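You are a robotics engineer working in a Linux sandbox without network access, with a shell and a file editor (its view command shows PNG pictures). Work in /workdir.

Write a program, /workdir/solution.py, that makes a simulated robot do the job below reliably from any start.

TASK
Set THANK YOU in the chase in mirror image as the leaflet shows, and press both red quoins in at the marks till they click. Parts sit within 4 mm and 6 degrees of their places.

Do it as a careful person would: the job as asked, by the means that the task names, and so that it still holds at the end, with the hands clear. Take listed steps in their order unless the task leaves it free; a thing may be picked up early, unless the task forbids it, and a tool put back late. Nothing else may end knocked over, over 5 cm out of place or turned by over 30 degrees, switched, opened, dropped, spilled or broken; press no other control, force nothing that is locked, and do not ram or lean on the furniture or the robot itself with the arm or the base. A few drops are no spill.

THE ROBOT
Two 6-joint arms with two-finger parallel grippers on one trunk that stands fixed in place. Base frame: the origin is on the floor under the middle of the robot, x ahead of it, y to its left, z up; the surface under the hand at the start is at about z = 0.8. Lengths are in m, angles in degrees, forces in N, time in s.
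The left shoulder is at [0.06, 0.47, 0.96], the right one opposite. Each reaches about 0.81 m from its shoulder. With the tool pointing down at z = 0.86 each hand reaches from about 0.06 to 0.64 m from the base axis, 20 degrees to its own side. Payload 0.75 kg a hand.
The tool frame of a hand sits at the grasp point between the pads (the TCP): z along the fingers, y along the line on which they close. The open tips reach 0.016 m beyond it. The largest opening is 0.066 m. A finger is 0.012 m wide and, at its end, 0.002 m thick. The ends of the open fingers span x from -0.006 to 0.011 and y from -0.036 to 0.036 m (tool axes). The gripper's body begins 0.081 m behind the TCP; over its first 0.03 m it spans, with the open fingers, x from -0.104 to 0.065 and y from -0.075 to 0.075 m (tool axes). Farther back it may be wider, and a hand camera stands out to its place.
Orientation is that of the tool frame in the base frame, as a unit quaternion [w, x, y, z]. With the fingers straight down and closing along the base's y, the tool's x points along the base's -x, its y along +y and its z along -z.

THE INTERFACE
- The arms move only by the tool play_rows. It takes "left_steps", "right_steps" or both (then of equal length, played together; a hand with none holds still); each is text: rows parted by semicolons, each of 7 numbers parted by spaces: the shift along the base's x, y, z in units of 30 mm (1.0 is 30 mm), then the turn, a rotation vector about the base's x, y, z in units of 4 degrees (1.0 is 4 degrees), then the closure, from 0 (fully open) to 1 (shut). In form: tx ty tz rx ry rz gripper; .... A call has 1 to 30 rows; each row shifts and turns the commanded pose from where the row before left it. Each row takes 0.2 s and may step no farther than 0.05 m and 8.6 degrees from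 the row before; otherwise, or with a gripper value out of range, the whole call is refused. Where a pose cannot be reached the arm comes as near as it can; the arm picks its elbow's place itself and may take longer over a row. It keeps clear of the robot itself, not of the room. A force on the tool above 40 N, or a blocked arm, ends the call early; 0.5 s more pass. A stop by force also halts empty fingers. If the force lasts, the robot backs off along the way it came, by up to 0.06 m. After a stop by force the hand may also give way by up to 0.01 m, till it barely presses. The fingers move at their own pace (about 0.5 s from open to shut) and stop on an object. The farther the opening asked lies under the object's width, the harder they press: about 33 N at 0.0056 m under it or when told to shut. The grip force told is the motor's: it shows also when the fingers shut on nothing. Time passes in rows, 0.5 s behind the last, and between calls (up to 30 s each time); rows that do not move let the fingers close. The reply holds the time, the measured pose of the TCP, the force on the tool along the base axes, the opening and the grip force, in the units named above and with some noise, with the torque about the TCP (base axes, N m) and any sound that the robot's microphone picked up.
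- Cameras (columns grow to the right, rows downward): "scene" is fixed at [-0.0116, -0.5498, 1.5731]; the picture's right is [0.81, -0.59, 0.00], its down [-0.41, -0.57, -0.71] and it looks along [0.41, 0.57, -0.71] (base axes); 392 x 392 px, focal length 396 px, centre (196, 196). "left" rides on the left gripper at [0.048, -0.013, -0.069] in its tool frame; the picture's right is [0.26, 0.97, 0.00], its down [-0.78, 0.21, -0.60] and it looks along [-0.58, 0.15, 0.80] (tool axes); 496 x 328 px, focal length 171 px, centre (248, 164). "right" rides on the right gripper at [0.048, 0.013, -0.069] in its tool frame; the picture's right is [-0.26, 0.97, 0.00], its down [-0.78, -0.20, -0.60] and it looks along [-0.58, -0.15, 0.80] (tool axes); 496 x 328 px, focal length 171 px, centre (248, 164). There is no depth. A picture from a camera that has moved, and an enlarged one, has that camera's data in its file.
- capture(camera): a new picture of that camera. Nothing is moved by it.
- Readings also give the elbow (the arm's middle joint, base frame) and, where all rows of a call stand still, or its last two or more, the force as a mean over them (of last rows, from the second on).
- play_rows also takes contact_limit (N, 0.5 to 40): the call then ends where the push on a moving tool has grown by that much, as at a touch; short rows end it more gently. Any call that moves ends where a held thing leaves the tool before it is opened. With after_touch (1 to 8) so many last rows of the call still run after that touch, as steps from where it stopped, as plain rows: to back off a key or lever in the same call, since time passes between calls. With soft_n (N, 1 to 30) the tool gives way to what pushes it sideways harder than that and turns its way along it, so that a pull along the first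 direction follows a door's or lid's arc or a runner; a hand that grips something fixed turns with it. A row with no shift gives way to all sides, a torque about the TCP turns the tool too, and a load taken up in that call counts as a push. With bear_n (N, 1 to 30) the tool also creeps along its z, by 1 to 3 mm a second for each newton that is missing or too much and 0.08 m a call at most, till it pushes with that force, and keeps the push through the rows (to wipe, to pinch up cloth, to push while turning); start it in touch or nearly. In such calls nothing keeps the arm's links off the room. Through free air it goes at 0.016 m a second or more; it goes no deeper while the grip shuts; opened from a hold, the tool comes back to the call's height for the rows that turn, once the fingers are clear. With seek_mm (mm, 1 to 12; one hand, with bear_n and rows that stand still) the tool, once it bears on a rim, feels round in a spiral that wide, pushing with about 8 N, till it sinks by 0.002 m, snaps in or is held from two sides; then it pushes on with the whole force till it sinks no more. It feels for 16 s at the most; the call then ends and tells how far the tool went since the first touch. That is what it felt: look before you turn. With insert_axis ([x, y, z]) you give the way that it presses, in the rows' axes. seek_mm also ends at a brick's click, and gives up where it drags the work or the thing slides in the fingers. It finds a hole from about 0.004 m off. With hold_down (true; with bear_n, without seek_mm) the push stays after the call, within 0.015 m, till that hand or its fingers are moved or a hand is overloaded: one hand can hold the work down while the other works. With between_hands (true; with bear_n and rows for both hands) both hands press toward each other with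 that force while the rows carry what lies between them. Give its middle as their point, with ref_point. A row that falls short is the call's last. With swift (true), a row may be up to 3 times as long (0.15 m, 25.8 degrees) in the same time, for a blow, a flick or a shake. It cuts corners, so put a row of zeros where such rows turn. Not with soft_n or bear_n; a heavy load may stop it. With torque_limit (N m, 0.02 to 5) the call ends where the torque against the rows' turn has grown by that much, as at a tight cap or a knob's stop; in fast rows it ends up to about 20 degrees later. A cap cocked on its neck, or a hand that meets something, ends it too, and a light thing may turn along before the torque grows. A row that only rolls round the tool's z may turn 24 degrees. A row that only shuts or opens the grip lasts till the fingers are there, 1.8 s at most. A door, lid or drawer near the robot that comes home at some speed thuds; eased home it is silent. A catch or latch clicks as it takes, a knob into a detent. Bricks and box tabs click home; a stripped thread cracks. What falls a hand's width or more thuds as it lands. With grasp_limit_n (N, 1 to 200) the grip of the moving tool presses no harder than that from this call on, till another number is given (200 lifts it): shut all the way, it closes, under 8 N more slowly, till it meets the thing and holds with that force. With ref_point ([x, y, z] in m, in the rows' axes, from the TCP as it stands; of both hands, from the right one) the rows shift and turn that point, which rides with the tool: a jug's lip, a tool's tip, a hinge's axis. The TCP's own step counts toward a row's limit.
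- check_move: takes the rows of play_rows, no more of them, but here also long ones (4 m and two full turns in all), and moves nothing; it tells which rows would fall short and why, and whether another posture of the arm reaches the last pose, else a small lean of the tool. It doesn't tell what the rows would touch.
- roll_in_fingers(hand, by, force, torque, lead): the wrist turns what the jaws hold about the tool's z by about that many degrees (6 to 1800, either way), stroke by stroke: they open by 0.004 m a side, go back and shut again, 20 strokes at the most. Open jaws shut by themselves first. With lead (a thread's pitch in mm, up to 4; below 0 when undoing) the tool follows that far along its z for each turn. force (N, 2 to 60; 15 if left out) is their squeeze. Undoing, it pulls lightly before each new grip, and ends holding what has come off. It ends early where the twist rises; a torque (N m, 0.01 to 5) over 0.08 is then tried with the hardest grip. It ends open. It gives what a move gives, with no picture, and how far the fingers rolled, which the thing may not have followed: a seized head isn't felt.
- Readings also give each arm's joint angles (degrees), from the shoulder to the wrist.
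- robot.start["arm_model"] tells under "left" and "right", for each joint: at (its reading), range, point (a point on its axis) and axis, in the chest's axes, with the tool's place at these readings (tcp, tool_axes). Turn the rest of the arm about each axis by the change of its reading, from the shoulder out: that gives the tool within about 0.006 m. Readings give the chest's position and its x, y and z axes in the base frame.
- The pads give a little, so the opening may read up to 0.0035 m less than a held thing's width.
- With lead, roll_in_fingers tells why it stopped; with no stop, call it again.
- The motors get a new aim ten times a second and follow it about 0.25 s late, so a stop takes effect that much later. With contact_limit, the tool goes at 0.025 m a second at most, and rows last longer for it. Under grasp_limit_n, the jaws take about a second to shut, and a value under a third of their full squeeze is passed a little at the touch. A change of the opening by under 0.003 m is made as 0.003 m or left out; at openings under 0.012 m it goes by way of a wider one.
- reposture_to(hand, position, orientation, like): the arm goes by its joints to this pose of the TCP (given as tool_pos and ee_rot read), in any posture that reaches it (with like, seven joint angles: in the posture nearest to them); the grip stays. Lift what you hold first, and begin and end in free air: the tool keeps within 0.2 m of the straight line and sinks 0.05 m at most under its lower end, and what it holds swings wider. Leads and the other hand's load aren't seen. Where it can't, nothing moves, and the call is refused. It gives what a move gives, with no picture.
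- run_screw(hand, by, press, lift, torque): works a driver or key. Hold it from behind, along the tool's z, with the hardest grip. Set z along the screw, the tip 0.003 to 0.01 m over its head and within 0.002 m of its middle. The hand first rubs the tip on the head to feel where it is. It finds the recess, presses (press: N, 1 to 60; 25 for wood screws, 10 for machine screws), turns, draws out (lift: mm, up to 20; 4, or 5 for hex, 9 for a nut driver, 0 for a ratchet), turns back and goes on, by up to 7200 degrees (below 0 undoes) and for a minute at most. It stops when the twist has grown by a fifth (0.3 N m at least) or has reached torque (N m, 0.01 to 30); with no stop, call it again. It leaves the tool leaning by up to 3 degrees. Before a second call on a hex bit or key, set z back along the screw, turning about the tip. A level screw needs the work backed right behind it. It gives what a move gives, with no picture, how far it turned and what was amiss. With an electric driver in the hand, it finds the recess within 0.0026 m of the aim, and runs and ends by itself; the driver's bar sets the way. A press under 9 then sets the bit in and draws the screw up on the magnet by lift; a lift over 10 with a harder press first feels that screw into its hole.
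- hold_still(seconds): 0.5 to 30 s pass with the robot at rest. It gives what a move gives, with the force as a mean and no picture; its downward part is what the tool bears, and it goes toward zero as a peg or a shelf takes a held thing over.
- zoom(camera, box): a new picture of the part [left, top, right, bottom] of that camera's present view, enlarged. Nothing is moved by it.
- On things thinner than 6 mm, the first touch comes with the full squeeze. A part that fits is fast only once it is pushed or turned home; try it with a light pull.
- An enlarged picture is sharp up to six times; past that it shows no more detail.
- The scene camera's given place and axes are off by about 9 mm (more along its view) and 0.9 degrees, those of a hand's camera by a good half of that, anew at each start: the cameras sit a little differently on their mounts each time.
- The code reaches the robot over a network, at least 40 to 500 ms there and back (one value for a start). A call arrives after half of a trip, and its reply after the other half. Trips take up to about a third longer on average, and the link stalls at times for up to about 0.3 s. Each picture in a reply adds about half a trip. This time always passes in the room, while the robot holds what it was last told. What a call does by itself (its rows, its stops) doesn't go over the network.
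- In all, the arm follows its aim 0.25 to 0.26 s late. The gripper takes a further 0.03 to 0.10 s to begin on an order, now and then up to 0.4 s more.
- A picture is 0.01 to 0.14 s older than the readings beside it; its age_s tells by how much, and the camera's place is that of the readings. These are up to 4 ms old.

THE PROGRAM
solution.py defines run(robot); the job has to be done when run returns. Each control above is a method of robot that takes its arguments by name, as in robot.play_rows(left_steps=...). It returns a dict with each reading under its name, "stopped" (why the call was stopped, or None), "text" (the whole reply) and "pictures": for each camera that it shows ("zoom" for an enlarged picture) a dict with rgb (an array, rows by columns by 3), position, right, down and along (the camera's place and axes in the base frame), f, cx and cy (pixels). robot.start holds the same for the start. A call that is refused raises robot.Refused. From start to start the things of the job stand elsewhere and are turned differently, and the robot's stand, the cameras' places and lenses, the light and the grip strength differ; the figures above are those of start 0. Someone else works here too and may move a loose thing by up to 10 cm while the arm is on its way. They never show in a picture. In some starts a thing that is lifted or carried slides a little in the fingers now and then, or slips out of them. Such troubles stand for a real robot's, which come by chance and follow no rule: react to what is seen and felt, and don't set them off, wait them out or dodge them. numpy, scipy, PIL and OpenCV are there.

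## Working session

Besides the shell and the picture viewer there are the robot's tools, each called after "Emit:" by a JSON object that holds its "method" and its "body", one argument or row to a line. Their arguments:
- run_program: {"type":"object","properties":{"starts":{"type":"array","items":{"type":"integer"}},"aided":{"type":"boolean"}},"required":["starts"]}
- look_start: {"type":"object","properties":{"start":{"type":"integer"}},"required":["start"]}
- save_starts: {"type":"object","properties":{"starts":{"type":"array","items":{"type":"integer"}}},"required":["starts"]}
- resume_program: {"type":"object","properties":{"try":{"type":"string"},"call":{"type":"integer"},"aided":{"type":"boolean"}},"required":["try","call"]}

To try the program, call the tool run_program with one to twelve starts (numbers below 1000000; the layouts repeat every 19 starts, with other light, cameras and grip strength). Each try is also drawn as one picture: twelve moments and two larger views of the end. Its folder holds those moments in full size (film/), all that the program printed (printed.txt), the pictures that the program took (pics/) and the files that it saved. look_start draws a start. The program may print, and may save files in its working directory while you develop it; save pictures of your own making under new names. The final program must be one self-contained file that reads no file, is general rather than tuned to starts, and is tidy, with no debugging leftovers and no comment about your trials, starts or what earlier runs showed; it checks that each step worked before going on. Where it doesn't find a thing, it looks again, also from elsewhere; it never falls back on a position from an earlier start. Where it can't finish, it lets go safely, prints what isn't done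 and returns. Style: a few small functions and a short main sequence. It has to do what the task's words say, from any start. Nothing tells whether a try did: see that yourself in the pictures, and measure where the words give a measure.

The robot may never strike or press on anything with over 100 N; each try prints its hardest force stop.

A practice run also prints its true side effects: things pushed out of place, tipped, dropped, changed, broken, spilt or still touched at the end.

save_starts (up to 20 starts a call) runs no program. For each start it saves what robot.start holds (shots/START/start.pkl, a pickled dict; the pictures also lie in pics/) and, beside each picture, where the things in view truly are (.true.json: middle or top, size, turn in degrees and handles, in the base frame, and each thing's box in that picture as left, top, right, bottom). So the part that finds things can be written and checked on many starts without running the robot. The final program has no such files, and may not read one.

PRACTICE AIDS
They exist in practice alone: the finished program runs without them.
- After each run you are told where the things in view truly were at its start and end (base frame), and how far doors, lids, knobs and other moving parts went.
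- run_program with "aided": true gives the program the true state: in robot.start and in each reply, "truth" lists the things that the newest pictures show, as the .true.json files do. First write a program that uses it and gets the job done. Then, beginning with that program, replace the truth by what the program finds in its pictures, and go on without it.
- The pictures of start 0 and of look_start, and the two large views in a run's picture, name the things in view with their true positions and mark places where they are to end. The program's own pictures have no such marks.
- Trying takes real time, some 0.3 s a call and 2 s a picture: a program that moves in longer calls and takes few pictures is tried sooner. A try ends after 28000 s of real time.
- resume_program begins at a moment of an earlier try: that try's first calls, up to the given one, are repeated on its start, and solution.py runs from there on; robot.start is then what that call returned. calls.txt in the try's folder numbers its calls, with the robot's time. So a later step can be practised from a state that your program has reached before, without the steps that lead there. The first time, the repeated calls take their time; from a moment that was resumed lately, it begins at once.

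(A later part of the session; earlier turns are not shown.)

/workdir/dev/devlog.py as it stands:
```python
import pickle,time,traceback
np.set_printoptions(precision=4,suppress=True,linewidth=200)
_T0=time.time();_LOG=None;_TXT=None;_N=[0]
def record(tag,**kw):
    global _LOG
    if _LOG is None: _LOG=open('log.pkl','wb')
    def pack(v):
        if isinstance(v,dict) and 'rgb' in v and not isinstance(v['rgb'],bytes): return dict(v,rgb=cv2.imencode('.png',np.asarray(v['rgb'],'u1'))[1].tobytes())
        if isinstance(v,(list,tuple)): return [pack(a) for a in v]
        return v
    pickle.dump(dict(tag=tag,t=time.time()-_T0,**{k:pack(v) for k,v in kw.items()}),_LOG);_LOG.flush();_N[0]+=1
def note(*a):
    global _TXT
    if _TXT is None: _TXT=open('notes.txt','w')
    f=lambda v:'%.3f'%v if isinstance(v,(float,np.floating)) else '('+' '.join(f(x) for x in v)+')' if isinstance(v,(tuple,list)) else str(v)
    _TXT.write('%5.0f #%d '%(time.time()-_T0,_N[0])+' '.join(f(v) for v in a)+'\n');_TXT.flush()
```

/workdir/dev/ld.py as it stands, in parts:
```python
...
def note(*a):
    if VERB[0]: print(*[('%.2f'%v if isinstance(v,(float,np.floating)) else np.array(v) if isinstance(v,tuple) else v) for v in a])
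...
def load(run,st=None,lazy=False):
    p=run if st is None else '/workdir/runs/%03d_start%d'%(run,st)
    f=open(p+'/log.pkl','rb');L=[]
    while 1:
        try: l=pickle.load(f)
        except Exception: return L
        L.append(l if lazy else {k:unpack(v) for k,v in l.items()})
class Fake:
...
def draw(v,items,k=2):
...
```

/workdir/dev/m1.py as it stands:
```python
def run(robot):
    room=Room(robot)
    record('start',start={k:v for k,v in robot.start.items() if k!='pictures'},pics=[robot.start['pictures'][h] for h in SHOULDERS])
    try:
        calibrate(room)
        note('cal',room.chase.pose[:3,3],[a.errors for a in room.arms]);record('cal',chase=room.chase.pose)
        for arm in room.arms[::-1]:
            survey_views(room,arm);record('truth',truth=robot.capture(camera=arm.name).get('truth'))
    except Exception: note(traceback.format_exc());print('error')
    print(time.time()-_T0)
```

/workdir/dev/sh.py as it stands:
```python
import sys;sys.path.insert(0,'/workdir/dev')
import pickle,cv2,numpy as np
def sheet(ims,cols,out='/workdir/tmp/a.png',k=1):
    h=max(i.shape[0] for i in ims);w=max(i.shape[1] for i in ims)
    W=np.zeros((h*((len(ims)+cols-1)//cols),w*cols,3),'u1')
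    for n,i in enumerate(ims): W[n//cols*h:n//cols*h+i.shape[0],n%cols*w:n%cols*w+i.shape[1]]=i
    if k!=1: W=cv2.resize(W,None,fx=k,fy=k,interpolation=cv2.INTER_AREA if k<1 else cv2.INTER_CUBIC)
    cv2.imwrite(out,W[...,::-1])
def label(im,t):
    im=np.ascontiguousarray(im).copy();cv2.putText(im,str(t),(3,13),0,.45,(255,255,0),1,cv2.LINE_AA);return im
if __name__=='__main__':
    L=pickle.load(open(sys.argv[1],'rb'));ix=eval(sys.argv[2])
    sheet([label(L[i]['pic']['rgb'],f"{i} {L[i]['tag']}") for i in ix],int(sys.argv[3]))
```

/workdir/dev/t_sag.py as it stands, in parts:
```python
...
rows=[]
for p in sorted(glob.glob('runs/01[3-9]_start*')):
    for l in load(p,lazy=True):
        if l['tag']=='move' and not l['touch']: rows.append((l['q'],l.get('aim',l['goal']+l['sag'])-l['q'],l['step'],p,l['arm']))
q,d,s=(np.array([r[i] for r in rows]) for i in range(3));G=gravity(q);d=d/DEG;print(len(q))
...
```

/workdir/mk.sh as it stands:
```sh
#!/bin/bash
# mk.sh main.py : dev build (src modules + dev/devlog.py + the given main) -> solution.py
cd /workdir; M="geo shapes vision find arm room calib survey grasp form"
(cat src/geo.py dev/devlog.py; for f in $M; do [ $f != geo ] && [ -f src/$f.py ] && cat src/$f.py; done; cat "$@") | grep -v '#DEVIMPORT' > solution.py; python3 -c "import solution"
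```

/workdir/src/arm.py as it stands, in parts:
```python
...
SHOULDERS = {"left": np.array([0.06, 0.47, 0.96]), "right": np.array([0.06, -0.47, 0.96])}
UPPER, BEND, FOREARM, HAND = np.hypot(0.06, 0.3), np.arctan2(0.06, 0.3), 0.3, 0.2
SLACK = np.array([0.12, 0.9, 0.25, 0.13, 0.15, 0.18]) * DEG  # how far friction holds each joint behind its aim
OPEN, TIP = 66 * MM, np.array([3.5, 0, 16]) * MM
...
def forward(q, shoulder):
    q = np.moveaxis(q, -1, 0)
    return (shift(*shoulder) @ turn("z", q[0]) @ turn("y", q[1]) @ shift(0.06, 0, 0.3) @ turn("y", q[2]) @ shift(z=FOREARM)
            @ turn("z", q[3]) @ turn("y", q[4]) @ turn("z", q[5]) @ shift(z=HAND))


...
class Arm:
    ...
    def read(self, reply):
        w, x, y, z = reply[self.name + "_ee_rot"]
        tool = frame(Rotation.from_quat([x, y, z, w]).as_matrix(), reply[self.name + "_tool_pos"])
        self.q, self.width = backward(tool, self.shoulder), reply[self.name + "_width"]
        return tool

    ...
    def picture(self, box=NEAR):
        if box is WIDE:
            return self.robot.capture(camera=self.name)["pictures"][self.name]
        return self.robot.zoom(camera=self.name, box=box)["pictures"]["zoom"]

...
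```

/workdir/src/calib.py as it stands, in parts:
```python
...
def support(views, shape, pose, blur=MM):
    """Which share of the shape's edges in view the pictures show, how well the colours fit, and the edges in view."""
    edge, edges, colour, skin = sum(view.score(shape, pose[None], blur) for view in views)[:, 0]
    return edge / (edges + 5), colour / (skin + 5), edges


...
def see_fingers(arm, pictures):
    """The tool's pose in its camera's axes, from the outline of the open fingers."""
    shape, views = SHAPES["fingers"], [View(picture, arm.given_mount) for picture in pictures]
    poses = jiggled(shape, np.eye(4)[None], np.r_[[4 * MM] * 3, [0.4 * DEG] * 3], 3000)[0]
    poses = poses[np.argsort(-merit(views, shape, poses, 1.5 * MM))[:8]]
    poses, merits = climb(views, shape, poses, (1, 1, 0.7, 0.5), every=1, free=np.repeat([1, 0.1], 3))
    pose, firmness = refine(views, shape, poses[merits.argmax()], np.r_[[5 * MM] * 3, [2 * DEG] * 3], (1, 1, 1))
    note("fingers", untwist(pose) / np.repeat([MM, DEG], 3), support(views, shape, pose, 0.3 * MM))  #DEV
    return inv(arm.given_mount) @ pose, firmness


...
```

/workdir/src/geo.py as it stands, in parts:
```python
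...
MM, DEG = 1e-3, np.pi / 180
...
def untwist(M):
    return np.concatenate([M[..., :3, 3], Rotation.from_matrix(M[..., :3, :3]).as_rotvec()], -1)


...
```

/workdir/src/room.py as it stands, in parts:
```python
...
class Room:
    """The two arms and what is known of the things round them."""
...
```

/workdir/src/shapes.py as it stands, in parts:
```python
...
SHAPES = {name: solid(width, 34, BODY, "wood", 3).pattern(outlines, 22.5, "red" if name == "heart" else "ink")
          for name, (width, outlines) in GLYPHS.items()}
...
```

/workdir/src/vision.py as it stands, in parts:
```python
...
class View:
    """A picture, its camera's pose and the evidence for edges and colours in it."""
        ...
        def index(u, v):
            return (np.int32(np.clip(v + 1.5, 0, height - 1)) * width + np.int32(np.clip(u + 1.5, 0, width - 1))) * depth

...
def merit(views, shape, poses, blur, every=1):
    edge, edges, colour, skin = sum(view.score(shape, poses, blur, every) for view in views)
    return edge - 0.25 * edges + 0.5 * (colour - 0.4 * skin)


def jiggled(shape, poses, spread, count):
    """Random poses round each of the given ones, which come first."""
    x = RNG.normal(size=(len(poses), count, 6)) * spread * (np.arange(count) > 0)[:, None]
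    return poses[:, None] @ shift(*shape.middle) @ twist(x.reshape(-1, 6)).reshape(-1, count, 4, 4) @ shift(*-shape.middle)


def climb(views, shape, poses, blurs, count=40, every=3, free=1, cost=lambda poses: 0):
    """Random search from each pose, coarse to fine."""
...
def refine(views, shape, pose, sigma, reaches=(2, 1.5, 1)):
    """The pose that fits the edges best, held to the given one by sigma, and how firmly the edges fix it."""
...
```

View /workdir/tmp/a.png

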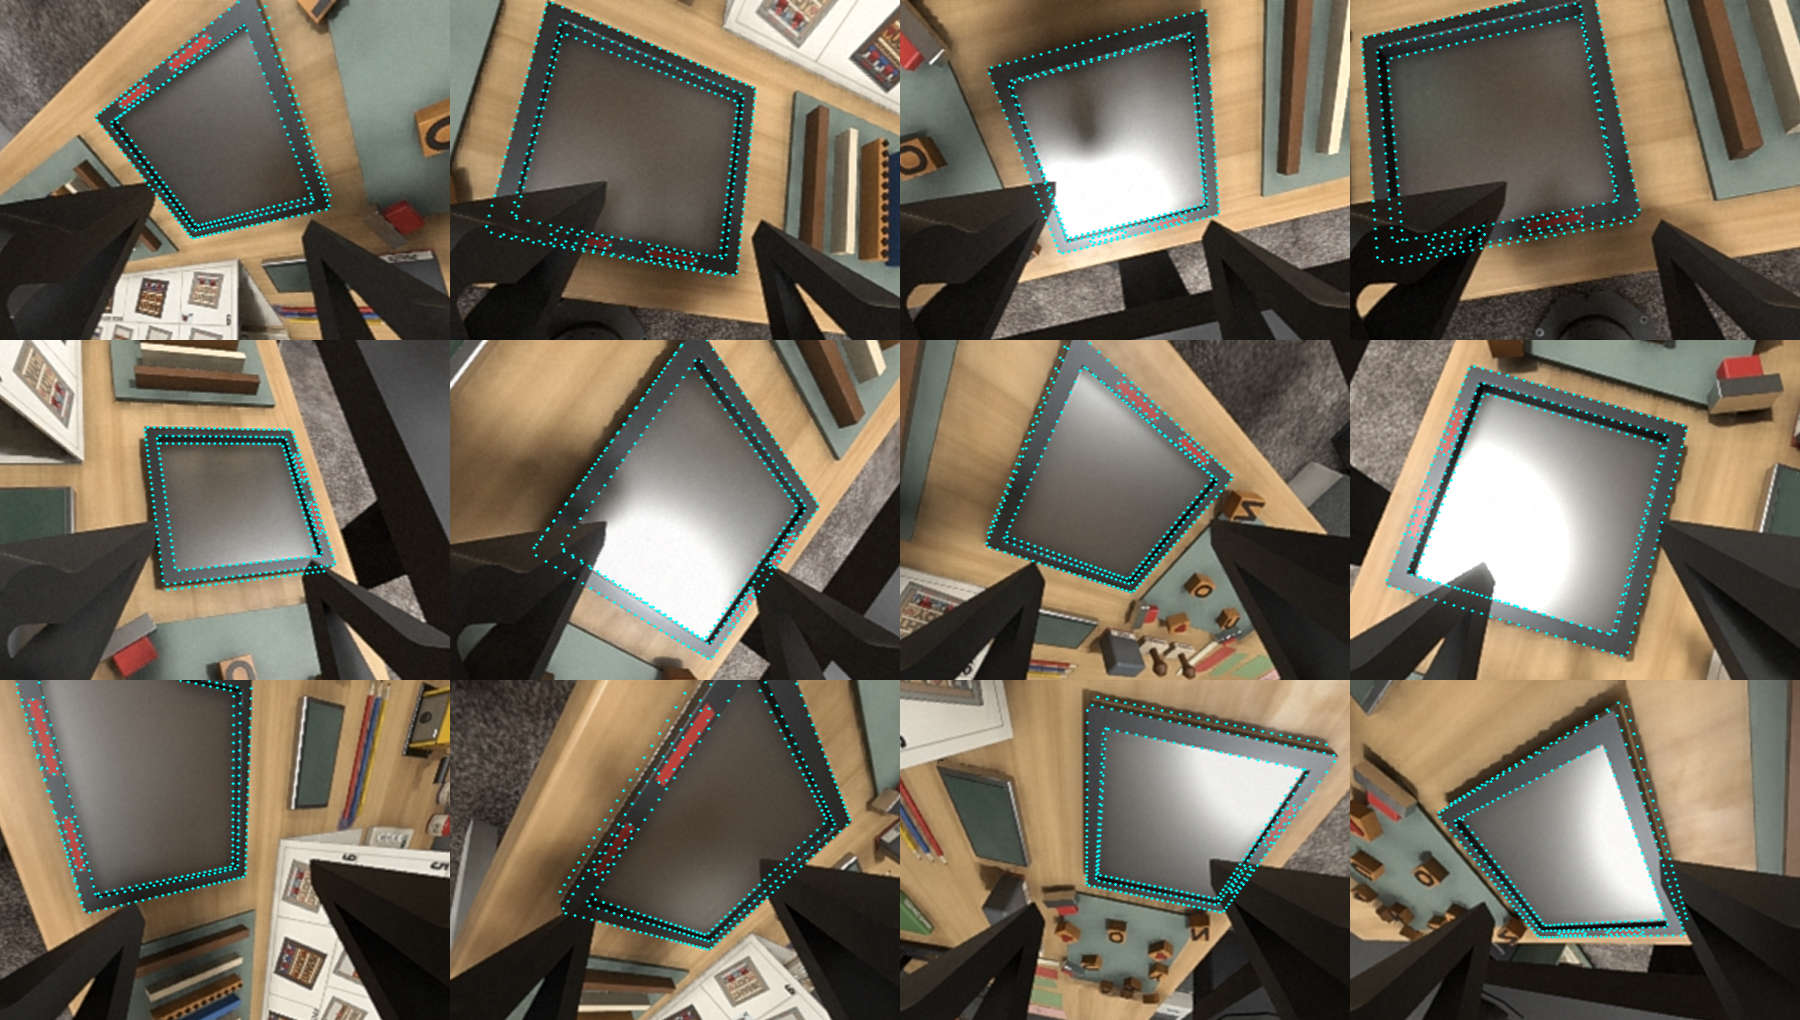

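```bash
cd /workdir && python3 - <<'EOF'
s=open('src/calib.py').read()
a=s.index('    poses = jiggled(shape, np.eye(4)[None], np.r_[[4');b=s.index('    note("fingers"')
s=s[:a]+'''    poses = jiggled(shape, np.eye(4)[None], np.r_[[6 * MM] * 3, [0.3 * DEG] * 3], 20000)[0]
    poses = poses[np.argsort(-merit(views, shape, poses, 1.5 * MM))[:30]]
    poses, _ = climb(views, shape, poses, (2, 1.4, 1, 1, 0.7, 0.5), every=1, free=np.repeat([1, 0.1], 3))
    fits = [refine(views, shape, pose, np.r_[[5 * MM] * 3, [1 * DEG] * 3], (1.5, 1, 1)) for pose in poses]
    pose, firmness = max(fits, key=lambda fit: merit(views, shape, fit[0][None], 0.3 * MM)[0])
'''+s[b:]
open('src/calib.py','w').write(s)
EOF
cat > dev/t_fing2.py <<'EOF'
from ld import *
for st in range(38,50):
  L=load(14,st);S=[l for l in L if l['tag']=='shots'][0];room=Room(Fake(L[0]));out=[]
  for a in room.arms:
    r=[untwist(inv(see_fingers(a,[p for n,p in S['shots'] if n==a.name])[0]@a.given_mount))/np.repeat([MM,DEG],3) for _ in range(3)]
    out+=[r[0],'%.2f'%np.ptp(r,axis=0).max()]
  print(st,*out)
EOF
time python3 dev/t_fing2.py; sed -i "s/l.get('aim',l\['goal'\]+l\['sag'\])/l['aim']/; s/01\[3-9\]_start/01[4-9]_start/" dev/t_sag.py; python3 - <<'EOF'
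import sys;sys.path.insert(0,'dev')
from ld import *
R=[l for st in range(38,50) for h in SHOULDERS for l in [l for l in load(14,st,True) if l['tag']=='move' and l['arm']==h][3:]]
e=np.array([l['q']-l['goal'] for l in R])/DEG;s=np.sign([l['step'] for l in R]);print(e.std(0),(e*s).mean(0),(e*s).std(0))
d=np.array([forward(l['q'],np.zeros(3))[:3,3]-forward(l['goal'],np.zeros(3))[:3,3] for l in R])/MM;print(d.std(0))
EOF
```

```text
38 [-1.18  1.27 -6.41  0.30 -0.41 -0.83] 7.10 [ 2.41  1.00 -1.00  0.12 -0.12  0.12] 0.10
39 [ 3.56  3.35  0.77 -0.27 -0.66  0.09] 0.18 [  0.01   2.71 -10.50  -0.45   0.25   0.02] 0.50
40 [-0.93 -0.03  1.55  0.23  0.14 -0.00] 0.05 [-0.92 -1.56  4.14 -0.04  0.06  0.45] 0.11
41 [-1.09 -1.50 -6.27 -0.47 -0.69  0.23] 0.37 [-2.41  3.26 -5.83  0.27  0.05  0.33] 0.12
42 [-6.98 -2.73  2.32 -0.11  0.08 -0.47] 0.50 [ 4.53 -5.95  4.41  0.63  0.34  0.49] 0.34
43 [ 2.33 -0.24  2.26  0.14  0.28 -0.03] 0.09 [ 0.62  1.74 -7.12  0.33 -0.42  0.26] 0.33
44 [-6.37 -4.67  0.46 -0.13 -0.01 -0.62] 0.35 [ 1.36  1.22 14.59  0.13 -0.16  0.08] 0.23
45 [-0.37 -0.60 -6.71 -0.26  0.26  0.38] 0.11 [ 2.71  0.67 -3.11  0.05 -0.61 -0.55] 0.63
46 [ 1.41 -0.58  5.25  0.16  0.45 -0.05] 0.06 [ 0.22 -6.05  0.22 -0.45  0.09  0.39] 0.31
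47 [-1.35  2.86  2.32 -0.05 -0.57  0.39] 0.23 [-2.98 -0.10 -6.10 -0.63  0.66  0.26] 1.16
48 [ -3.24  -0.20 -12.81  -0.07  -0.41  -0.24] 0.22 [-0.33 -2.23 -0.22 -0.63 -0.05 -0.10] 0.23
49 [ 2.27 -4.50 -7.55  0.43  0.69  0.88] 0.55 [  0.48   3.79 -10.04  -0.16  -0.12   0.06] 0.11
[ 0.16  0.27  0.45  0.20  0.34  0.29] [ 0.03  0.01 -0.12 -0.05 -0.02  0.03] [ 0.16  0.27  0.44  0.20  0.35  0.29]
[ 1.21  1.09  2.00]
real	2m0.729s
user	1m43.238s
sys	0m17.104s
```

```bash
cd /workdir && cat > dev/t_fing3.py <<'EOF'
from ld import *
L=load(14,38);S=[l for l in L if l['tag']=='shots'][0];room=Room(Fake(L[0]));a=room.arms[0];P=[p for n,p in S['shots'] if n==a.name];ims=[]
views=[View(p,a.given_mount) for p in P];sh=SHAPES['fingers']
for _ in range(4):
    M=a.given_mount@see_fingers(a,P)[0];print(untwist(inv(M))/np.repeat([MM,DEG],3),merit(views,sh,M[None],.3*MM),merit(views,sh,M[None],1*MM),support(views,sh,M,.3*MM))
    v=views[0];v.rgb=np.uint8(255*(np.median([p['rgb'] for p in P],0)/255)**.5);ims.append(draw(v,[(sh,M)],3)[330:800,300:1200])
sheet(ims,2)
EOF
python3 dev/t_fing3.py
```

```text
[ 2.59 -2.58 -5.65  0.88  0.07 -0.42] [ 158.03] [ 130.50] (np.float32(0.6838501), np.float32(0.8684317), np.float32(251.56805))
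[ 0.43  0.45  1.08  0.53 -0.03  0.61] [ 153.34] [ 133.80] (np.float32(0.6204432), np.float32(0.9617901), np.float32(259.24698))
[ 0.45  0.46  1.06  0.60  0.08  0.65] [ 153.45] [ 133.78] (np.float32(0.6208771), np.float32(0.96179914), np.float32(259.17505))
[ 2.55 -2.66 -5.57  0.68  0.15 -0.54] [ 157.37] [ 130.81] (np.float32(0.6823606), np.float32(0.86632), np.float32(251.4399))
```

View /workdir/tmp/a.png

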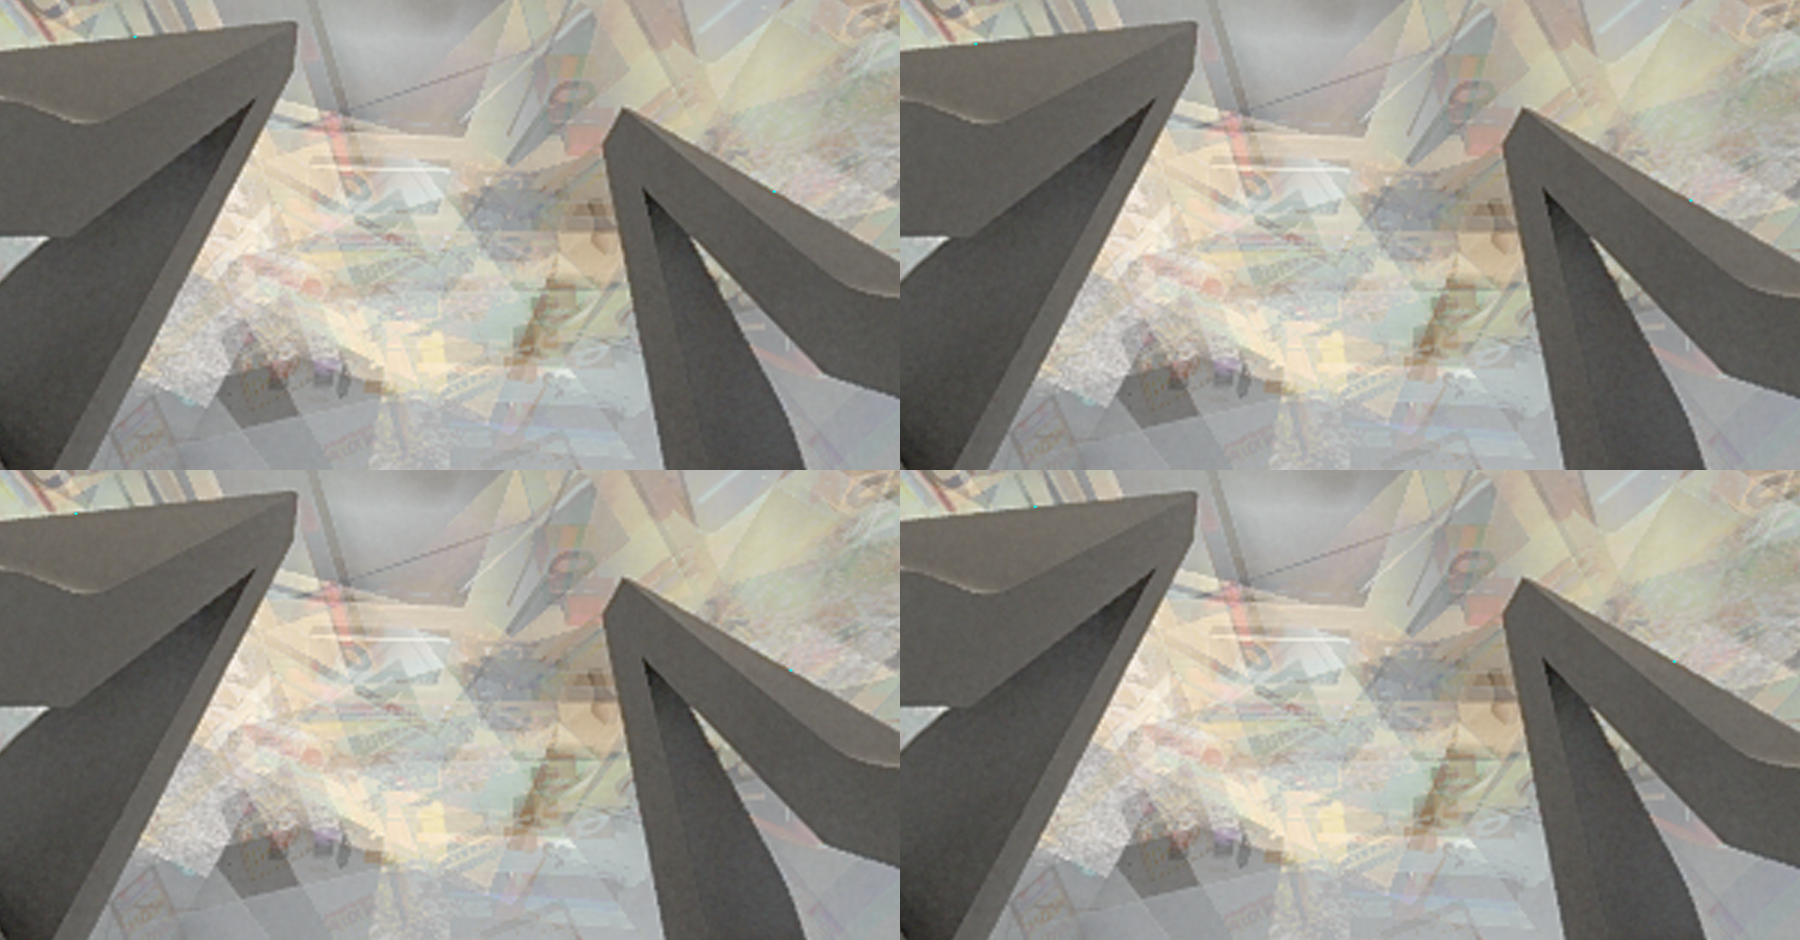

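```bash
cd /workdir && python3 - <<'EOF'
s=open('src/calib.py').read()
a=s.index('    shape, views = SHAPES["fingers"]');b=s.index('    note("fingers"')
s=s[:a]+'''    blend = np.mean([picture["rgb"] for picture in pictures], (0, 3))
    dark = np.percentile(blend[240:], 30) + 15
    shape = SHAPES["fingers"]
    views = [View(dict(pictures[0], rgb=np.dstack([blend.clip(dark, dark + 50)] * 3)), arm.given_mount)]
    poses = jiggled(shape, np.eye(4)[None], np.r_[[6 * MM] * 3, [0.3 * DEG] * 3], 20000)[0]
    poses = poses[np.argsort(-merit(views, shape, poses, 1.5 * MM))[:30]]
    poses, _ = climb(views, shape, poses, (2, 1.4, 1, 1, 0.7, 0.5), every=1, free=np.repeat([1, 0.1], 3))
    fits = [refine(views, shape, pose, np.r_[[5 * MM] * 3, [1 * DEG] * 3], (1.5, 1, 1)) for pose in poses]
    pose, firmness = max(fits, key=lambda fit: merit(views, shape, fit[0][None], 0.3 * MM)[0])
'''+s[b:]
open('src/calib.py','w').write(s)
EOF
time python3 dev/t_fing2.py
```

```text
38 [-1.32  1.03 -6.29  0.19 -0.31 -0.79] 0.25 [ 3.47  0.22 -0.23 -0.11 -0.74  0.10] 1.02
39 [ 3.80  3.53  0.83 -0.08 -0.77  0.14] 0.57 [ 0.25  3.51 -9.98  0.20  0.09  0.01] 1.69
40 [-0.40  0.20  1.43  0.37 -0.16 -0.00] 0.31 [-1.21 -1.59  4.14 -0.04  0.23  0.51] 0.52
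41 [-1.50 -1.76 -5.83 -0.50 -0.47  0.17] 0.36 [-1.67  2.96 -5.87  0.10 -0.37  0.31] 0.85
42 [-6.70 -2.89  2.34 -0.18 -0.05 -0.53] 0.15 [ 3.95 -6.19  4.22  0.40  0.68  0.53] 0.18
43 [ 3.25 -0.38  2.65  0.18 -0.22 -0.08] 0.22 [ 0.12  2.44 -6.95  0.86 -0.21  0.21] 1.31
44 [-6.43 -4.73  0.47 -0.16  0.04 -0.59] 0.39 [ 1.12  1.25 14.70  0.22 -0.03  0.11] 0.50
45 [ 0.93 -1.24 -6.67 -0.65 -0.40  0.32] 2.10 [ 2.88  0.58 -2.58  0.25 -0.70 -0.49] 0.66
46 [ 1.71 -0.44  5.69  0.45  0.31 -0.01] 0.44 [-0.03 -5.67  0.13 -0.17  0.20  0.33] 0.28
47 [-1.38  3.17  2.58  0.29 -0.49  0.48] 0.25 [-1.93 -0.18 -5.48 -0.40  0.03  0.22] 0.34
48 [ -3.24  -0.24 -12.28   0.08  -0.33  -0.13] 0.43 [-0.46 -2.34 -0.05 -0.61 -0.04 -0.14] 0.40
49 [ 3.64 -5.11 -7.23  0.12 -0.03  0.80] 1.52 [ 0.57  4.31 -9.86  0.23 -0.19  0.01] 0.46
real	0m24.653s
user	0m22.399s
sys	0m2.194s
```

```bash
cd /workdir && sed -i 's/SLACK = np.array(\[0.12, 0.9, 0.25,/SLACK = np.array([0.12, 0.9, 0.35,/' src/arm.py && ./mk.sh dev/m1.py
```

```text
(no output)
```

Emit:
{"method": "run_program", "body": {
  "starts": [50,51,52,53,54,55,56,67],
  "aided": true
}}

```text
start 50: the program ran to its end; ended at 164 s after 63 calls; force stops 0; side effects: none; picture: runs/015_start50/film.png
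truly, at the start (base frame, m): printing chase middle [0.546, 0.014, 0.809], turned -92.0 degrees; letter t block middle [0.453, 0.22, 0.82], turned 130.0 degrees; letter h block middle [0.443, 0.385, 0.82], turned 111.0 degrees; letter a block middle [0.535, 0.149, 0.82], turned 69.0 degrees; letter n block middle [0.508, 0.305, 0.82], turned -109.0 degrees; letter k block middle [0.622, 0.315, 0.82], turned -112.0 degrees; heart block middle [0.564, 0.307, 0.82], turned 33.0 degrees; letter y block middle [0.647, 0.466, 0.816], turned -73.0 degrees; letter o block middle [0.512, 0.459, 0.82], turned -94.0 degrees; letter u block middle [0.447, 0.332, 0.82], turned 129.0 degrees; heart block middle [0.587, 0.146, 0.82], turned 11.0 degrees; long side stick middle [0.539, -0.162, 0.817], turned 1.0 degrees; long side stick middle [0.442, -0.36, 0.817], turned 97.0 degrees; diamond border middle [0.539, -0.242, 0.82], turned 1.0 degrees; diamond border middle [0.541, -0.442, 0.82], turned 1.0 degrees; pale spacer stick middle [0.539, -0.202, 0.817], turned 1.0 degrees
truly, at the end (base frame, m): printing chase middle [0.546, 0.014, 0.809], turned -92.0 degrees; letter t block middle [0.453, 0.22, 0.82], turned 130.0 degrees; letter h block middle [0.443, 0.385, 0.82], turned 111.0 degrees; heart block middle [0.564, 0.307, 0.82], turned 33.0 degrees; letter y block middle [0.647, 0.466, 0.816], turned -73.0 degrees; letter o block middle [0.512, 0.459, 0.82], turned -94.0 degrees; letter u block middle [0.447, 0.332, 0.82], turned 129.0 degrees; long side stick middle [0.539, -0.162, 0.817], turned 1.0 degrees; long side stick middle [0.442, -0.36, 0.817], turned 97.0 degrees; diamond border middle [0.539, -0.242, 0.82], turned 1.0 degrees; diamond border middle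 [0.541, -0.442, 0.82], turned 1.0 degrees; pale spacer stick middle [0.539, -0.202, 0.817], turned 1.0 degrees; pale spacer stick middle [0.54, -0.322, 0.817], turned 1.0 degrees; pale spacer stick middle [0.541, -0.402, 0.817], turned 1.0 degrees; blue foot stick middle [0.54, -0.282, 0.817], turned 1.0 degrees; spring quoin middle [0.574, 0.461, 0.816], turned -166.0 degrees
198.79875564575195

start 51: the program ran to its end; ended at 144 s after 63 calls; force stops 0; side effects: none; picture: runs/015_start51/film.png
truly, at the start (base frame, m): printing chase middle [0.525, 0.025, 0.809], turned -94.0 degrees; letter t block middle [0.527, 0.274, 0.82], turned -90.0 degrees; letter h block middle [0.418, 0.415, 0.818], turned 112.0 degrees; letter a block middle [0.64, 0.323, 0.817], turned 58.0 degrees; letter n block middle [0.412, 0.187, 0.816], turned -92.0 degrees; letter k block middle [0.492, 0.467, 0.82], turned 172.0 degrees; heart block middle [0.645, 0.396, 0.814], turned -169.0 degrees; letter y block middle [0.416, 0.281, 0.818], turned -69.0 degrees; letter o block middle [0.499, 0.338, 0.82], turned -46.0 degrees; letter u block middle [0.556, 0.368, 0.82], turned 33.0 degrees; heart block middle [0.478, 0.28, 0.82], turned -22.0 degrees; long side stick middle [0.462, -0.095, 0.806], turned -173.0 degrees; long side stick middle [0.515, -0.334, 0.817], turned 0.0 degrees; diamond border middle [0.514, -0.214, 0.82], turned 0.0 degrees; diamond border middle [0.515, -0.414, 0.82], turned 0.0 degrees; pale spacer stick middle [0.514, -0.174, 0.817], turned 0.0 degrees
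truly, at the end (base frame, m): printing chase middle [0.525, 0.025, 0.809], turned -94.0 degrees; letter t block middle [0.527, 0.274, 0.82], turned -90.0 degrees; letter h block middle [0.418, 0.415, 0.818], turned 112.0 degrees; letter a block middle [0.64, 0.323, 0.817], turned 58.0 degrees; letter n block middle [0.412, 0.187, 0.816], turned -92.0 degrees; letter k block middle [0.492, 0.467, 0.82], turned 172.0 degrees; heart block middle [0.645, 0.396, 0.814], turned -169.0 degrees; letter y block middle [0.416, 0.281, 0.818], turned -69.0 degrees; letter o block middle [0.499, 0.338, 0.82], turned -46.0 degrees; letter u block middle [0.556, 0.368, 0.82], turned 33.0 degrees; heart block middle [0.478, 0.28, 0.82], turned -22.0 degrees; long side stick middle [0.462, -0.095, 0.806], turned -173.0 degrees; long side stick middle [0.515, -0.334, 0.817], turned 0.0 degrees; diamond border middle [0.515, -0.414, 0.82], turned 0.0 degrees; pale spacer stick middle [0.417, -0.268, 0.817], turned -80.0 degrees; pale spacer stick middle [0.563, -0.297, 0.817], turned 11.0 degrees
170.88468766212463

start 52: the program ran to its end; ended at 157 s after 61 calls; force stops 0; side effects: none; picture: runs/015_start52/film.png
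truly, at the start (base frame, m): printing chase middle [0.506, 0.035, 0.809], turned -91.0 degrees; letter t block middle [0.398, 0.239, 0.812], turned -173.0 degrees; letter h block middle [0.413, 0.403, 0.812], turned 179.0 degrees; letter a block middle [0.642, 0.405, 0.817], turned -86.0 degrees; letter n block middle [0.542, 0.409, 0.82], turned 143.0 degrees; letter k block middle [0.621, 0.463, 0.82], turned -40.0 degrees; heart block middle [0.521, 0.2, 0.82], turned -85.0 degrees; letter y block middle [0.449, 0.497, 0.813], turned -78.0 degrees; letter o block middle [0.583, 0.219, 0.82], turned -29.0 degrees; letter u block middle [0.482, 0.369, 0.82], turned -157.0 degrees; heart block middle [0.475, 0.297, 0.82], turned 96.0 degrees; long side stick middle [0.57, -0.121, 0.817], turned 162.0 degrees; long side stick middle [0.53, -0.33, 0.817], turned 0.0 degrees; diamond border middle [0.53, -0.21, 0.82], turned 0.0 degrees; diamond border middle [0.548, -0.459, 0.806], turned -15.0 degrees; pale spacer stick middle [0.53, -0.17, 0.817], turned 0.0 degrees
truly, at the end (base frame, m): printing chase middle [0.506, 0.035, 0.809], turned -91.0 degrees; letter t block middle [0.398, 0.239, 0.812], turned -173.0 degrees; letter h block middle [0.413, 0.403, 0.812], turned 179.0 degrees; letter a block middle [0.642, 0.405, 0.817], turned -86.0 degrees; letter n block middle [0.542, 0.409, 0.82], turned 143.0 degrees; letter k block middle [0.621, 0.463, 0.82], turned -40.0 degrees; heart block middle [0.521, 0.2, 0.82], turned -85.0 degrees; letter y block middle [0.449, 0.497, 0.813], turned -78.0 degrees; letter o block middle [0.583, 0.219, 0.82], turned -29.0 degrees; heart block middle [0.475, 0.297, 0.82], turned 96.0 degrees; long side stick middle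 [0.57, -0.121, 0.817], turned 162.0 degrees; long side stick middle [0.53, -0.33, 0.817], turned 0.0 degrees; diamond border middle [0.53, -0.21, 0.82], turned 0.0 degrees; diamond border middle [0.548, -0.459, 0.806], turned -15.0 degrees; pale spacer stick middle [0.53, -0.17, 0.817], turned 0.0 degrees; pale spacer stick middle [0.397, -0.226, 0.809], turned -103.0 degrees
189.47008180618286

start 53: the program ran to its end; ended at 139 s after 62 calls; force stops 0; side effects: none; picture: runs/015_start53/film.png
truly, at the start (base frame, m): printing chase middle [0.427, -0.039, 0.809], turned -96.0 degrees; letter t block middle [0.361, 0.319, 0.82], turned 146.0 degrees; letter h block middle [0.336, 0.387, 0.82], turned 121.0 degrees; letter a block middle [0.422, 0.111, 0.82], turned -162.0 degrees; letter n block middle [0.371, 0.255, 0.82], turned 113.0 degrees; letter k block middle [0.362, 0.089, 0.817], turned 107.0 degrees; heart block middle [0.562, 0.18, 0.813], turned -164.0 degrees; letter y block middle [0.39, 0.386, 0.82], turned 168.0 degrees; letter o block middle [0.418, 0.195, 0.82], turned 3.0 degrees; letter u block middle [0.46, 0.354, 0.82], turned 171.0 degrees; heart block middle [0.49, 0.249, 0.82], turned 71.0 degrees; long side stick middle [0.415, -0.181, 0.817], turned 2.0 degrees; long side stick middle [0.423, -0.381, 0.817], turned 2.0 degrees; diamond border middle [0.418, -0.261, 0.82], turned 2.0 degrees; diamond border middle [0.453, -0.463, 0.82], turned -1.0 degrees; pale spacer stick middle [0.417, -0.221, 0.817], turned 2.0 degrees
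truly, at the end (base frame, m): printing chase middle [0.427, -0.039, 0.809], turned -96.0 degrees; letter t block middle [0.361, 0.319, 0.82], turned 146.0 degrees; letter h block middle [0.336, 0.387, 0.82], turned 121.0 degrees; letter a block middle [0.422, 0.111, 0.82], turned -162.0 degrees; letter n block middle [0.371, 0.255, 0.82], turned 113.0 degrees; letter k block middle [0.362, 0.089, 0.817], turned 107.0 degrees; heart block middle [0.562, 0.18, 0.813], turned -164.0 degrees; letter y block middle [0.39, 0.386, 0.82], turned 168.0 degrees; letter o block middle [0.418, 0.195, 0.82], turned 3.0 degrees; letter u block middle [0.46, 0.354, 0.82], turned 171.0 degrees; heart block middle [0.49, 0.249, 0.82], turned 71.0 degrees; long side stick middle [0.415, -0.181, 0.817], turned 2.0 degrees; long side stick middle [0.423, -0.381, 0.817], turned 2.0 degrees; diamond border middle [0.418, -0.261, 0.82], turned 2.0 degrees; diamond border middle [0.453, -0.463, 0.82], turned -1.0 degrees; pale spacer stick middle [0.417, -0.221, 0.817], turned 2.0 degrees
174.23777794837952

start 54: the program ran to its end; ended at 131 s after 60 calls; force stops 0; side effects: none; picture: runs/015_start54/film.png
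truly, at the start (base frame, m): printing chase middle [0.439, 0.051, 0.809], turned -90.0 degrees; letter t block middle [0.452, 0.376, 0.82], turned 38.0 degrees; letter h block middle [0.41, 0.288, 0.82], turned 150.0 degrees; letter a block middle [0.588, 0.229, 0.812], turned 154.0 degrees; letter n block middle [0.404, 0.204, 0.817], turned 126.0 degrees; letter k block middle [0.455, 0.516, 0.82], turned -46.0 degrees; heart block middle [0.462, 0.451, 0.82], turned -36.0 degrees; letter y block middle [0.483, 0.222, 0.82], turned -40.0 degrees; letter o block middle [0.529, 0.39, 0.82], turned -34.0 degrees; letter u block middle [0.395, 0.529, 0.82], turned 82.0 degrees; heart block middle [0.391, 0.353, 0.82], turned 163.0 degrees; long side stick middle [0.5, -0.11, 0.817], turned -174.0 degrees; long side stick middle [0.484, -0.306, 0.817], turned 4.0 degrees; diamond border middle [0.475, -0.187, 0.82], turned 4.0 degrees; diamond border middle [0.49, -0.386, 0.82], turned 4.0 degrees; pale spacer stick middle [0.381, -0.161, 0.817], turned -90.0 degrees
truly, at the end (base frame, m): printing chase middle [0.439, 0.051, 0.809], turned -90.0 degrees; letter t block middle [0.452, 0.376, 0.82], turned 38.0 degrees; letter h block middle [0.41, 0.288, 0.82], turned 150.0 degrees; letter a block middle [0.588, 0.229, 0.812], turned 154.0 degrees; letter n block middle [0.404, 0.204, 0.817], turned 126.0 degrees; letter k block middle [0.455, 0.516, 0.82], turned -46.0 degrees; heart block middle [0.462, 0.451, 0.82], turned -36.0 degrees; letter y block middle [0.483, 0.222, 0.82], turned -40.0 degrees; letter o block middle [0.529, 0.39, 0.82], turned -34.0 degrees; heart block middle [0.391, 0.353, 0.82], turned 163.0 degrees; long side stick middle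 [0.5, -0.11, 0.817], turned -174.0 degrees; long side stick middle [0.484, -0.306, 0.817], turned 4.0 degrees; diamond border middle [0.475, -0.187, 0.82], turned 4.0 degrees; diamond border middle [0.49, -0.386, 0.82], turned 4.0 degrees; pale spacer stick middle [0.381, -0.161, 0.817], turned -90.0 degrees; pale spacer stick middle [0.481, -0.267, 0.817], turned 4.0 degrees
167.33005928993225

start 55: the program ran to its end; ended at 150 s after 61 calls; force stops 0; side effects: none; picture: runs/015_start55/film.png
truly, at the start (base frame, m): printing chase middle [0.564, 0.025, 0.809], turned -91.0 degrees; letter t block middle [0.512, 0.374, 0.82], turned 101.0 degrees; letter h block middle [0.462, 0.451, 0.816], turned 3.0 degrees; letter a block middle [0.669, 0.355, 0.82], turned 147.0 degrees; letter n block middle [0.523, 0.454, 0.82], turned -132.0 degrees; letter k block middle [0.694, 0.47, 0.812], turned -169.0 degrees; heart block middle [0.473, 0.308, 0.82], turned -105.0 degrees; letter y block middle [0.622, 0.278, 0.82], turned -33.0 degrees; letter o block middle [0.563, 0.163, 0.82], turned 90.0 degrees; letter u block middle [0.581, 0.369, 0.82], turned -145.0 degrees; heart block middle [0.468, 0.216, 0.82], turned -67.0 degrees; long side stick middle [0.588, -0.147, 0.817], turned -2.0 degrees; long side stick middle [0.581, -0.347, 0.817], turned -2.0 degrees; diamond border middle [0.449, -0.274, 0.806], turned 96.0 degrees; diamond border middle [0.539, -0.44, 0.82], turned 174.0 degrees; pale spacer stick middle [0.586, -0.187, 0.817], turned -2.0 degrees
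truly, at the end (base frame, m): printing chase middle [0.564, 0.025, 0.809], turned -91.0 degrees; letter t block middle [0.512, 0.374, 0.82], turned 101.0 degrees; letter h block middle [0.462, 0.451, 0.816], turned 3.0 degrees; letter a block middle [0.669, 0.355, 0.82], turned 147.0 degrees; letter n block middle [0.523, 0.454, 0.82], turned -132.0 degrees; letter k block middle [0.694, 0.47, 0.812], turned -169.0 degrees; heart block middle [0.473, 0.308, 0.82], turned -105.0 degrees; letter y block middle [0.622, 0.278, 0.82], turned -33.0 degrees; letter o block middle [0.563, 0.163, 0.82], turned 90.0 degrees; letter u block middle [0.581, 0.369, 0.82], turned -145.0 degrees; heart block middle [0.468, 0.216, 0.82], turned -67.0 degrees; long side stick middle [0.588, -0.147, 0.817], turned -2.0 degrees; long side stick middle [0.581, -0.347, 0.817], turned -2.0 degrees; diamond border middle [0.449, -0.274, 0.806], turned 96.0 degrees; diamond border middle [0.539, -0.44, 0.82], turned 174.0 degrees; pale spacer stick middle [0.586, -0.187, 0.817], turned -2.0 degrees
177.1140022277832

start 56: the program ran to its end; ended at 140 s after 61 calls; force stops 0; side effects: none; picture: runs/015_start56/film.png
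truly, at the start (base frame, m): printing chase middle [0.364, -0.044, 0.809], turned -95.0 degrees; letter t block middle [0.303, 0.403, 0.82], turned 29.0 degrees; letter h block middle [0.462, 0.31, 0.82], turned 62.0 degrees; letter a block middle [0.497, 0.105, 0.817], turned -126.0 degrees; letter n block middle [0.323, 0.103, 0.82], turned -73.0 degrees; letter k block middle [0.266, 0.353, 0.817], turned 91.0 degrees; heart block middle [0.414, 0.208, 0.82], turned -24.0 degrees; letter y block middle [0.295, 0.264, 0.82], turned -60.0 degrees; letter o block middle [0.378, 0.112, 0.82], turned -123.0 degrees; letter u block middle [0.359, 0.306, 0.82], turned -42.0 degrees; heart block middle [0.328, 0.175, 0.82], turned -117.0 degrees; long side stick middle [0.385, -0.203, 0.817], turned -4.0 degrees; long side stick middle [0.372, -0.403, 0.817], turned -4.0 degrees; diamond border middle [0.38, -0.283, 0.82], turned -4.0 degrees; diamond border middle [0.429, -0.481, 0.82], turned 16.0 degrees; pale spacer stick middle [0.382, -0.243, 0.817], turned -4.0 degrees
truly, at the end (base frame, m): printing chase middle [0.364, -0.044, 0.809], turned -95.0 degrees; letter t block middle [0.303, 0.403, 0.82], turned 29.0 degrees; letter h block middle [0.462, 0.31, 0.82], turned 62.0 degrees; letter a block middle [0.497, 0.105, 0.817], turned -126.0 degrees; letter n block middle [0.323, 0.103, 0.82], turned -73.0 degrees; letter k block middle [0.266, 0.353, 0.817], turned 91.0 degrees; heart block middle [0.414, 0.208, 0.82], turned -24.0 degrees; letter y block middle [0.295, 0.264, 0.82], turned -60.0 degrees; letter o block middle [0.378, 0.112, 0.82], turned -123.0 degrees; letter u block middle [0.359, 0.306, 0.82], turned -42.0 degrees; heart block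 middle [0.328, 0.175, 0.82], turned -117.0 degrees; long side stick middle [0.385, -0.203, 0.817], turned -4.0 degrees; long side stick middle [0.372, -0.403, 0.817], turned -4.0 degrees; diamond border middle [0.38, -0.283, 0.82], turned -4.0 degrees; diamond border middle [0.429, -0.481, 0.82], turned 16.0 degrees; pale spacer stick middle [0.382, -0.243, 0.817], turned -4.0 degrees
179.32080268859863

start 67: the program ran to its end; ended at 136 s after 61 calls; force stops 0; side effects: none; picture: runs/015_start67/film.png
truly, at the start (base frame, m): printing chase middle [0.406, 0.025, 0.809], turned -89.0 degrees; letter t block middle [0.388, 0.478, 0.817], turned -9.0 degrees; letter h block middle [0.385, 0.408, 0.82], turned 54.0 degrees; letter a block middle [0.442, 0.456, 0.82], turned -7.0 degrees; letter n block middle [0.33, 0.156, 0.82], turned 24.0 degrees; letter k block middle [0.326, 0.483, 0.816], turned 126.0 degrees; heart block middle [0.524, 0.241, 0.82], turned 43.0 degrees; letter y block middle [0.349, 0.319, 0.82], turned -14.0 degrees; letter o block middle [0.443, 0.208, 0.82], turned 5.0 degrees; letter u block middle [0.48, 0.336, 0.82], turned 117.0 degrees; heart block middle [0.365, 0.239, 0.82], turned 143.0 degrees; long side stick middle [0.424, -0.143, 0.817], turned 1.0 degrees; long side stick middle [0.426, -0.342, 0.817], turned 1.0 degrees; diamond border middle [0.425, -0.223, 0.82], turned 1.0 degrees; diamond border middle [0.427, -0.422, 0.82], turned 1.0 degrees; pale spacer stick middle [0.424, -0.183, 0.817], turned 1.0 degrees
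truly, at the end (base frame, m): printing chase middle [0.406, 0.025, 0.809], turned -89.0 degrees; letter t block middle [0.388, 0.478, 0.817], turned -9.0 degrees; letter h block middle [0.385, 0.408, 0.82], turned 54.0 degrees; letter a block middle [0.442, 0.456, 0.82], turned -7.0 degrees; letter n block middle [0.33, 0.156, 0.82], turned 24.0 degrees; letter k block middle [0.326, 0.483, 0.816], turned 126.0 degrees; heart block middle [0.524, 0.241, 0.82], turned 43.0 degrees; letter y block middle [0.349, 0.319, 0.82], turned -14.0 degrees; letter o block middle [0.443, 0.208, 0.82], turned 5.0 degrees; letter u block middle [0.48, 0.336, 0.82], turned 117.0 degrees; heart block middle [0.365, 0.239, 0.82], turned 143.0 degrees; long side stick middle [0.424, -0.143, 0.817], turned 1.0 degrees; long side stick middle [0.426, -0.342, 0.817], turned 1.0 degrees; diamond border middle [0.425, -0.223, 0.82], turned 1.0 degrees; diamond border middle [0.427, -0.422, 0.82], turned 1.0 degrees; pale spacer stick middle [0.424, -0.183, 0.817], turned 1.0 degrees
177.89028787612915
```

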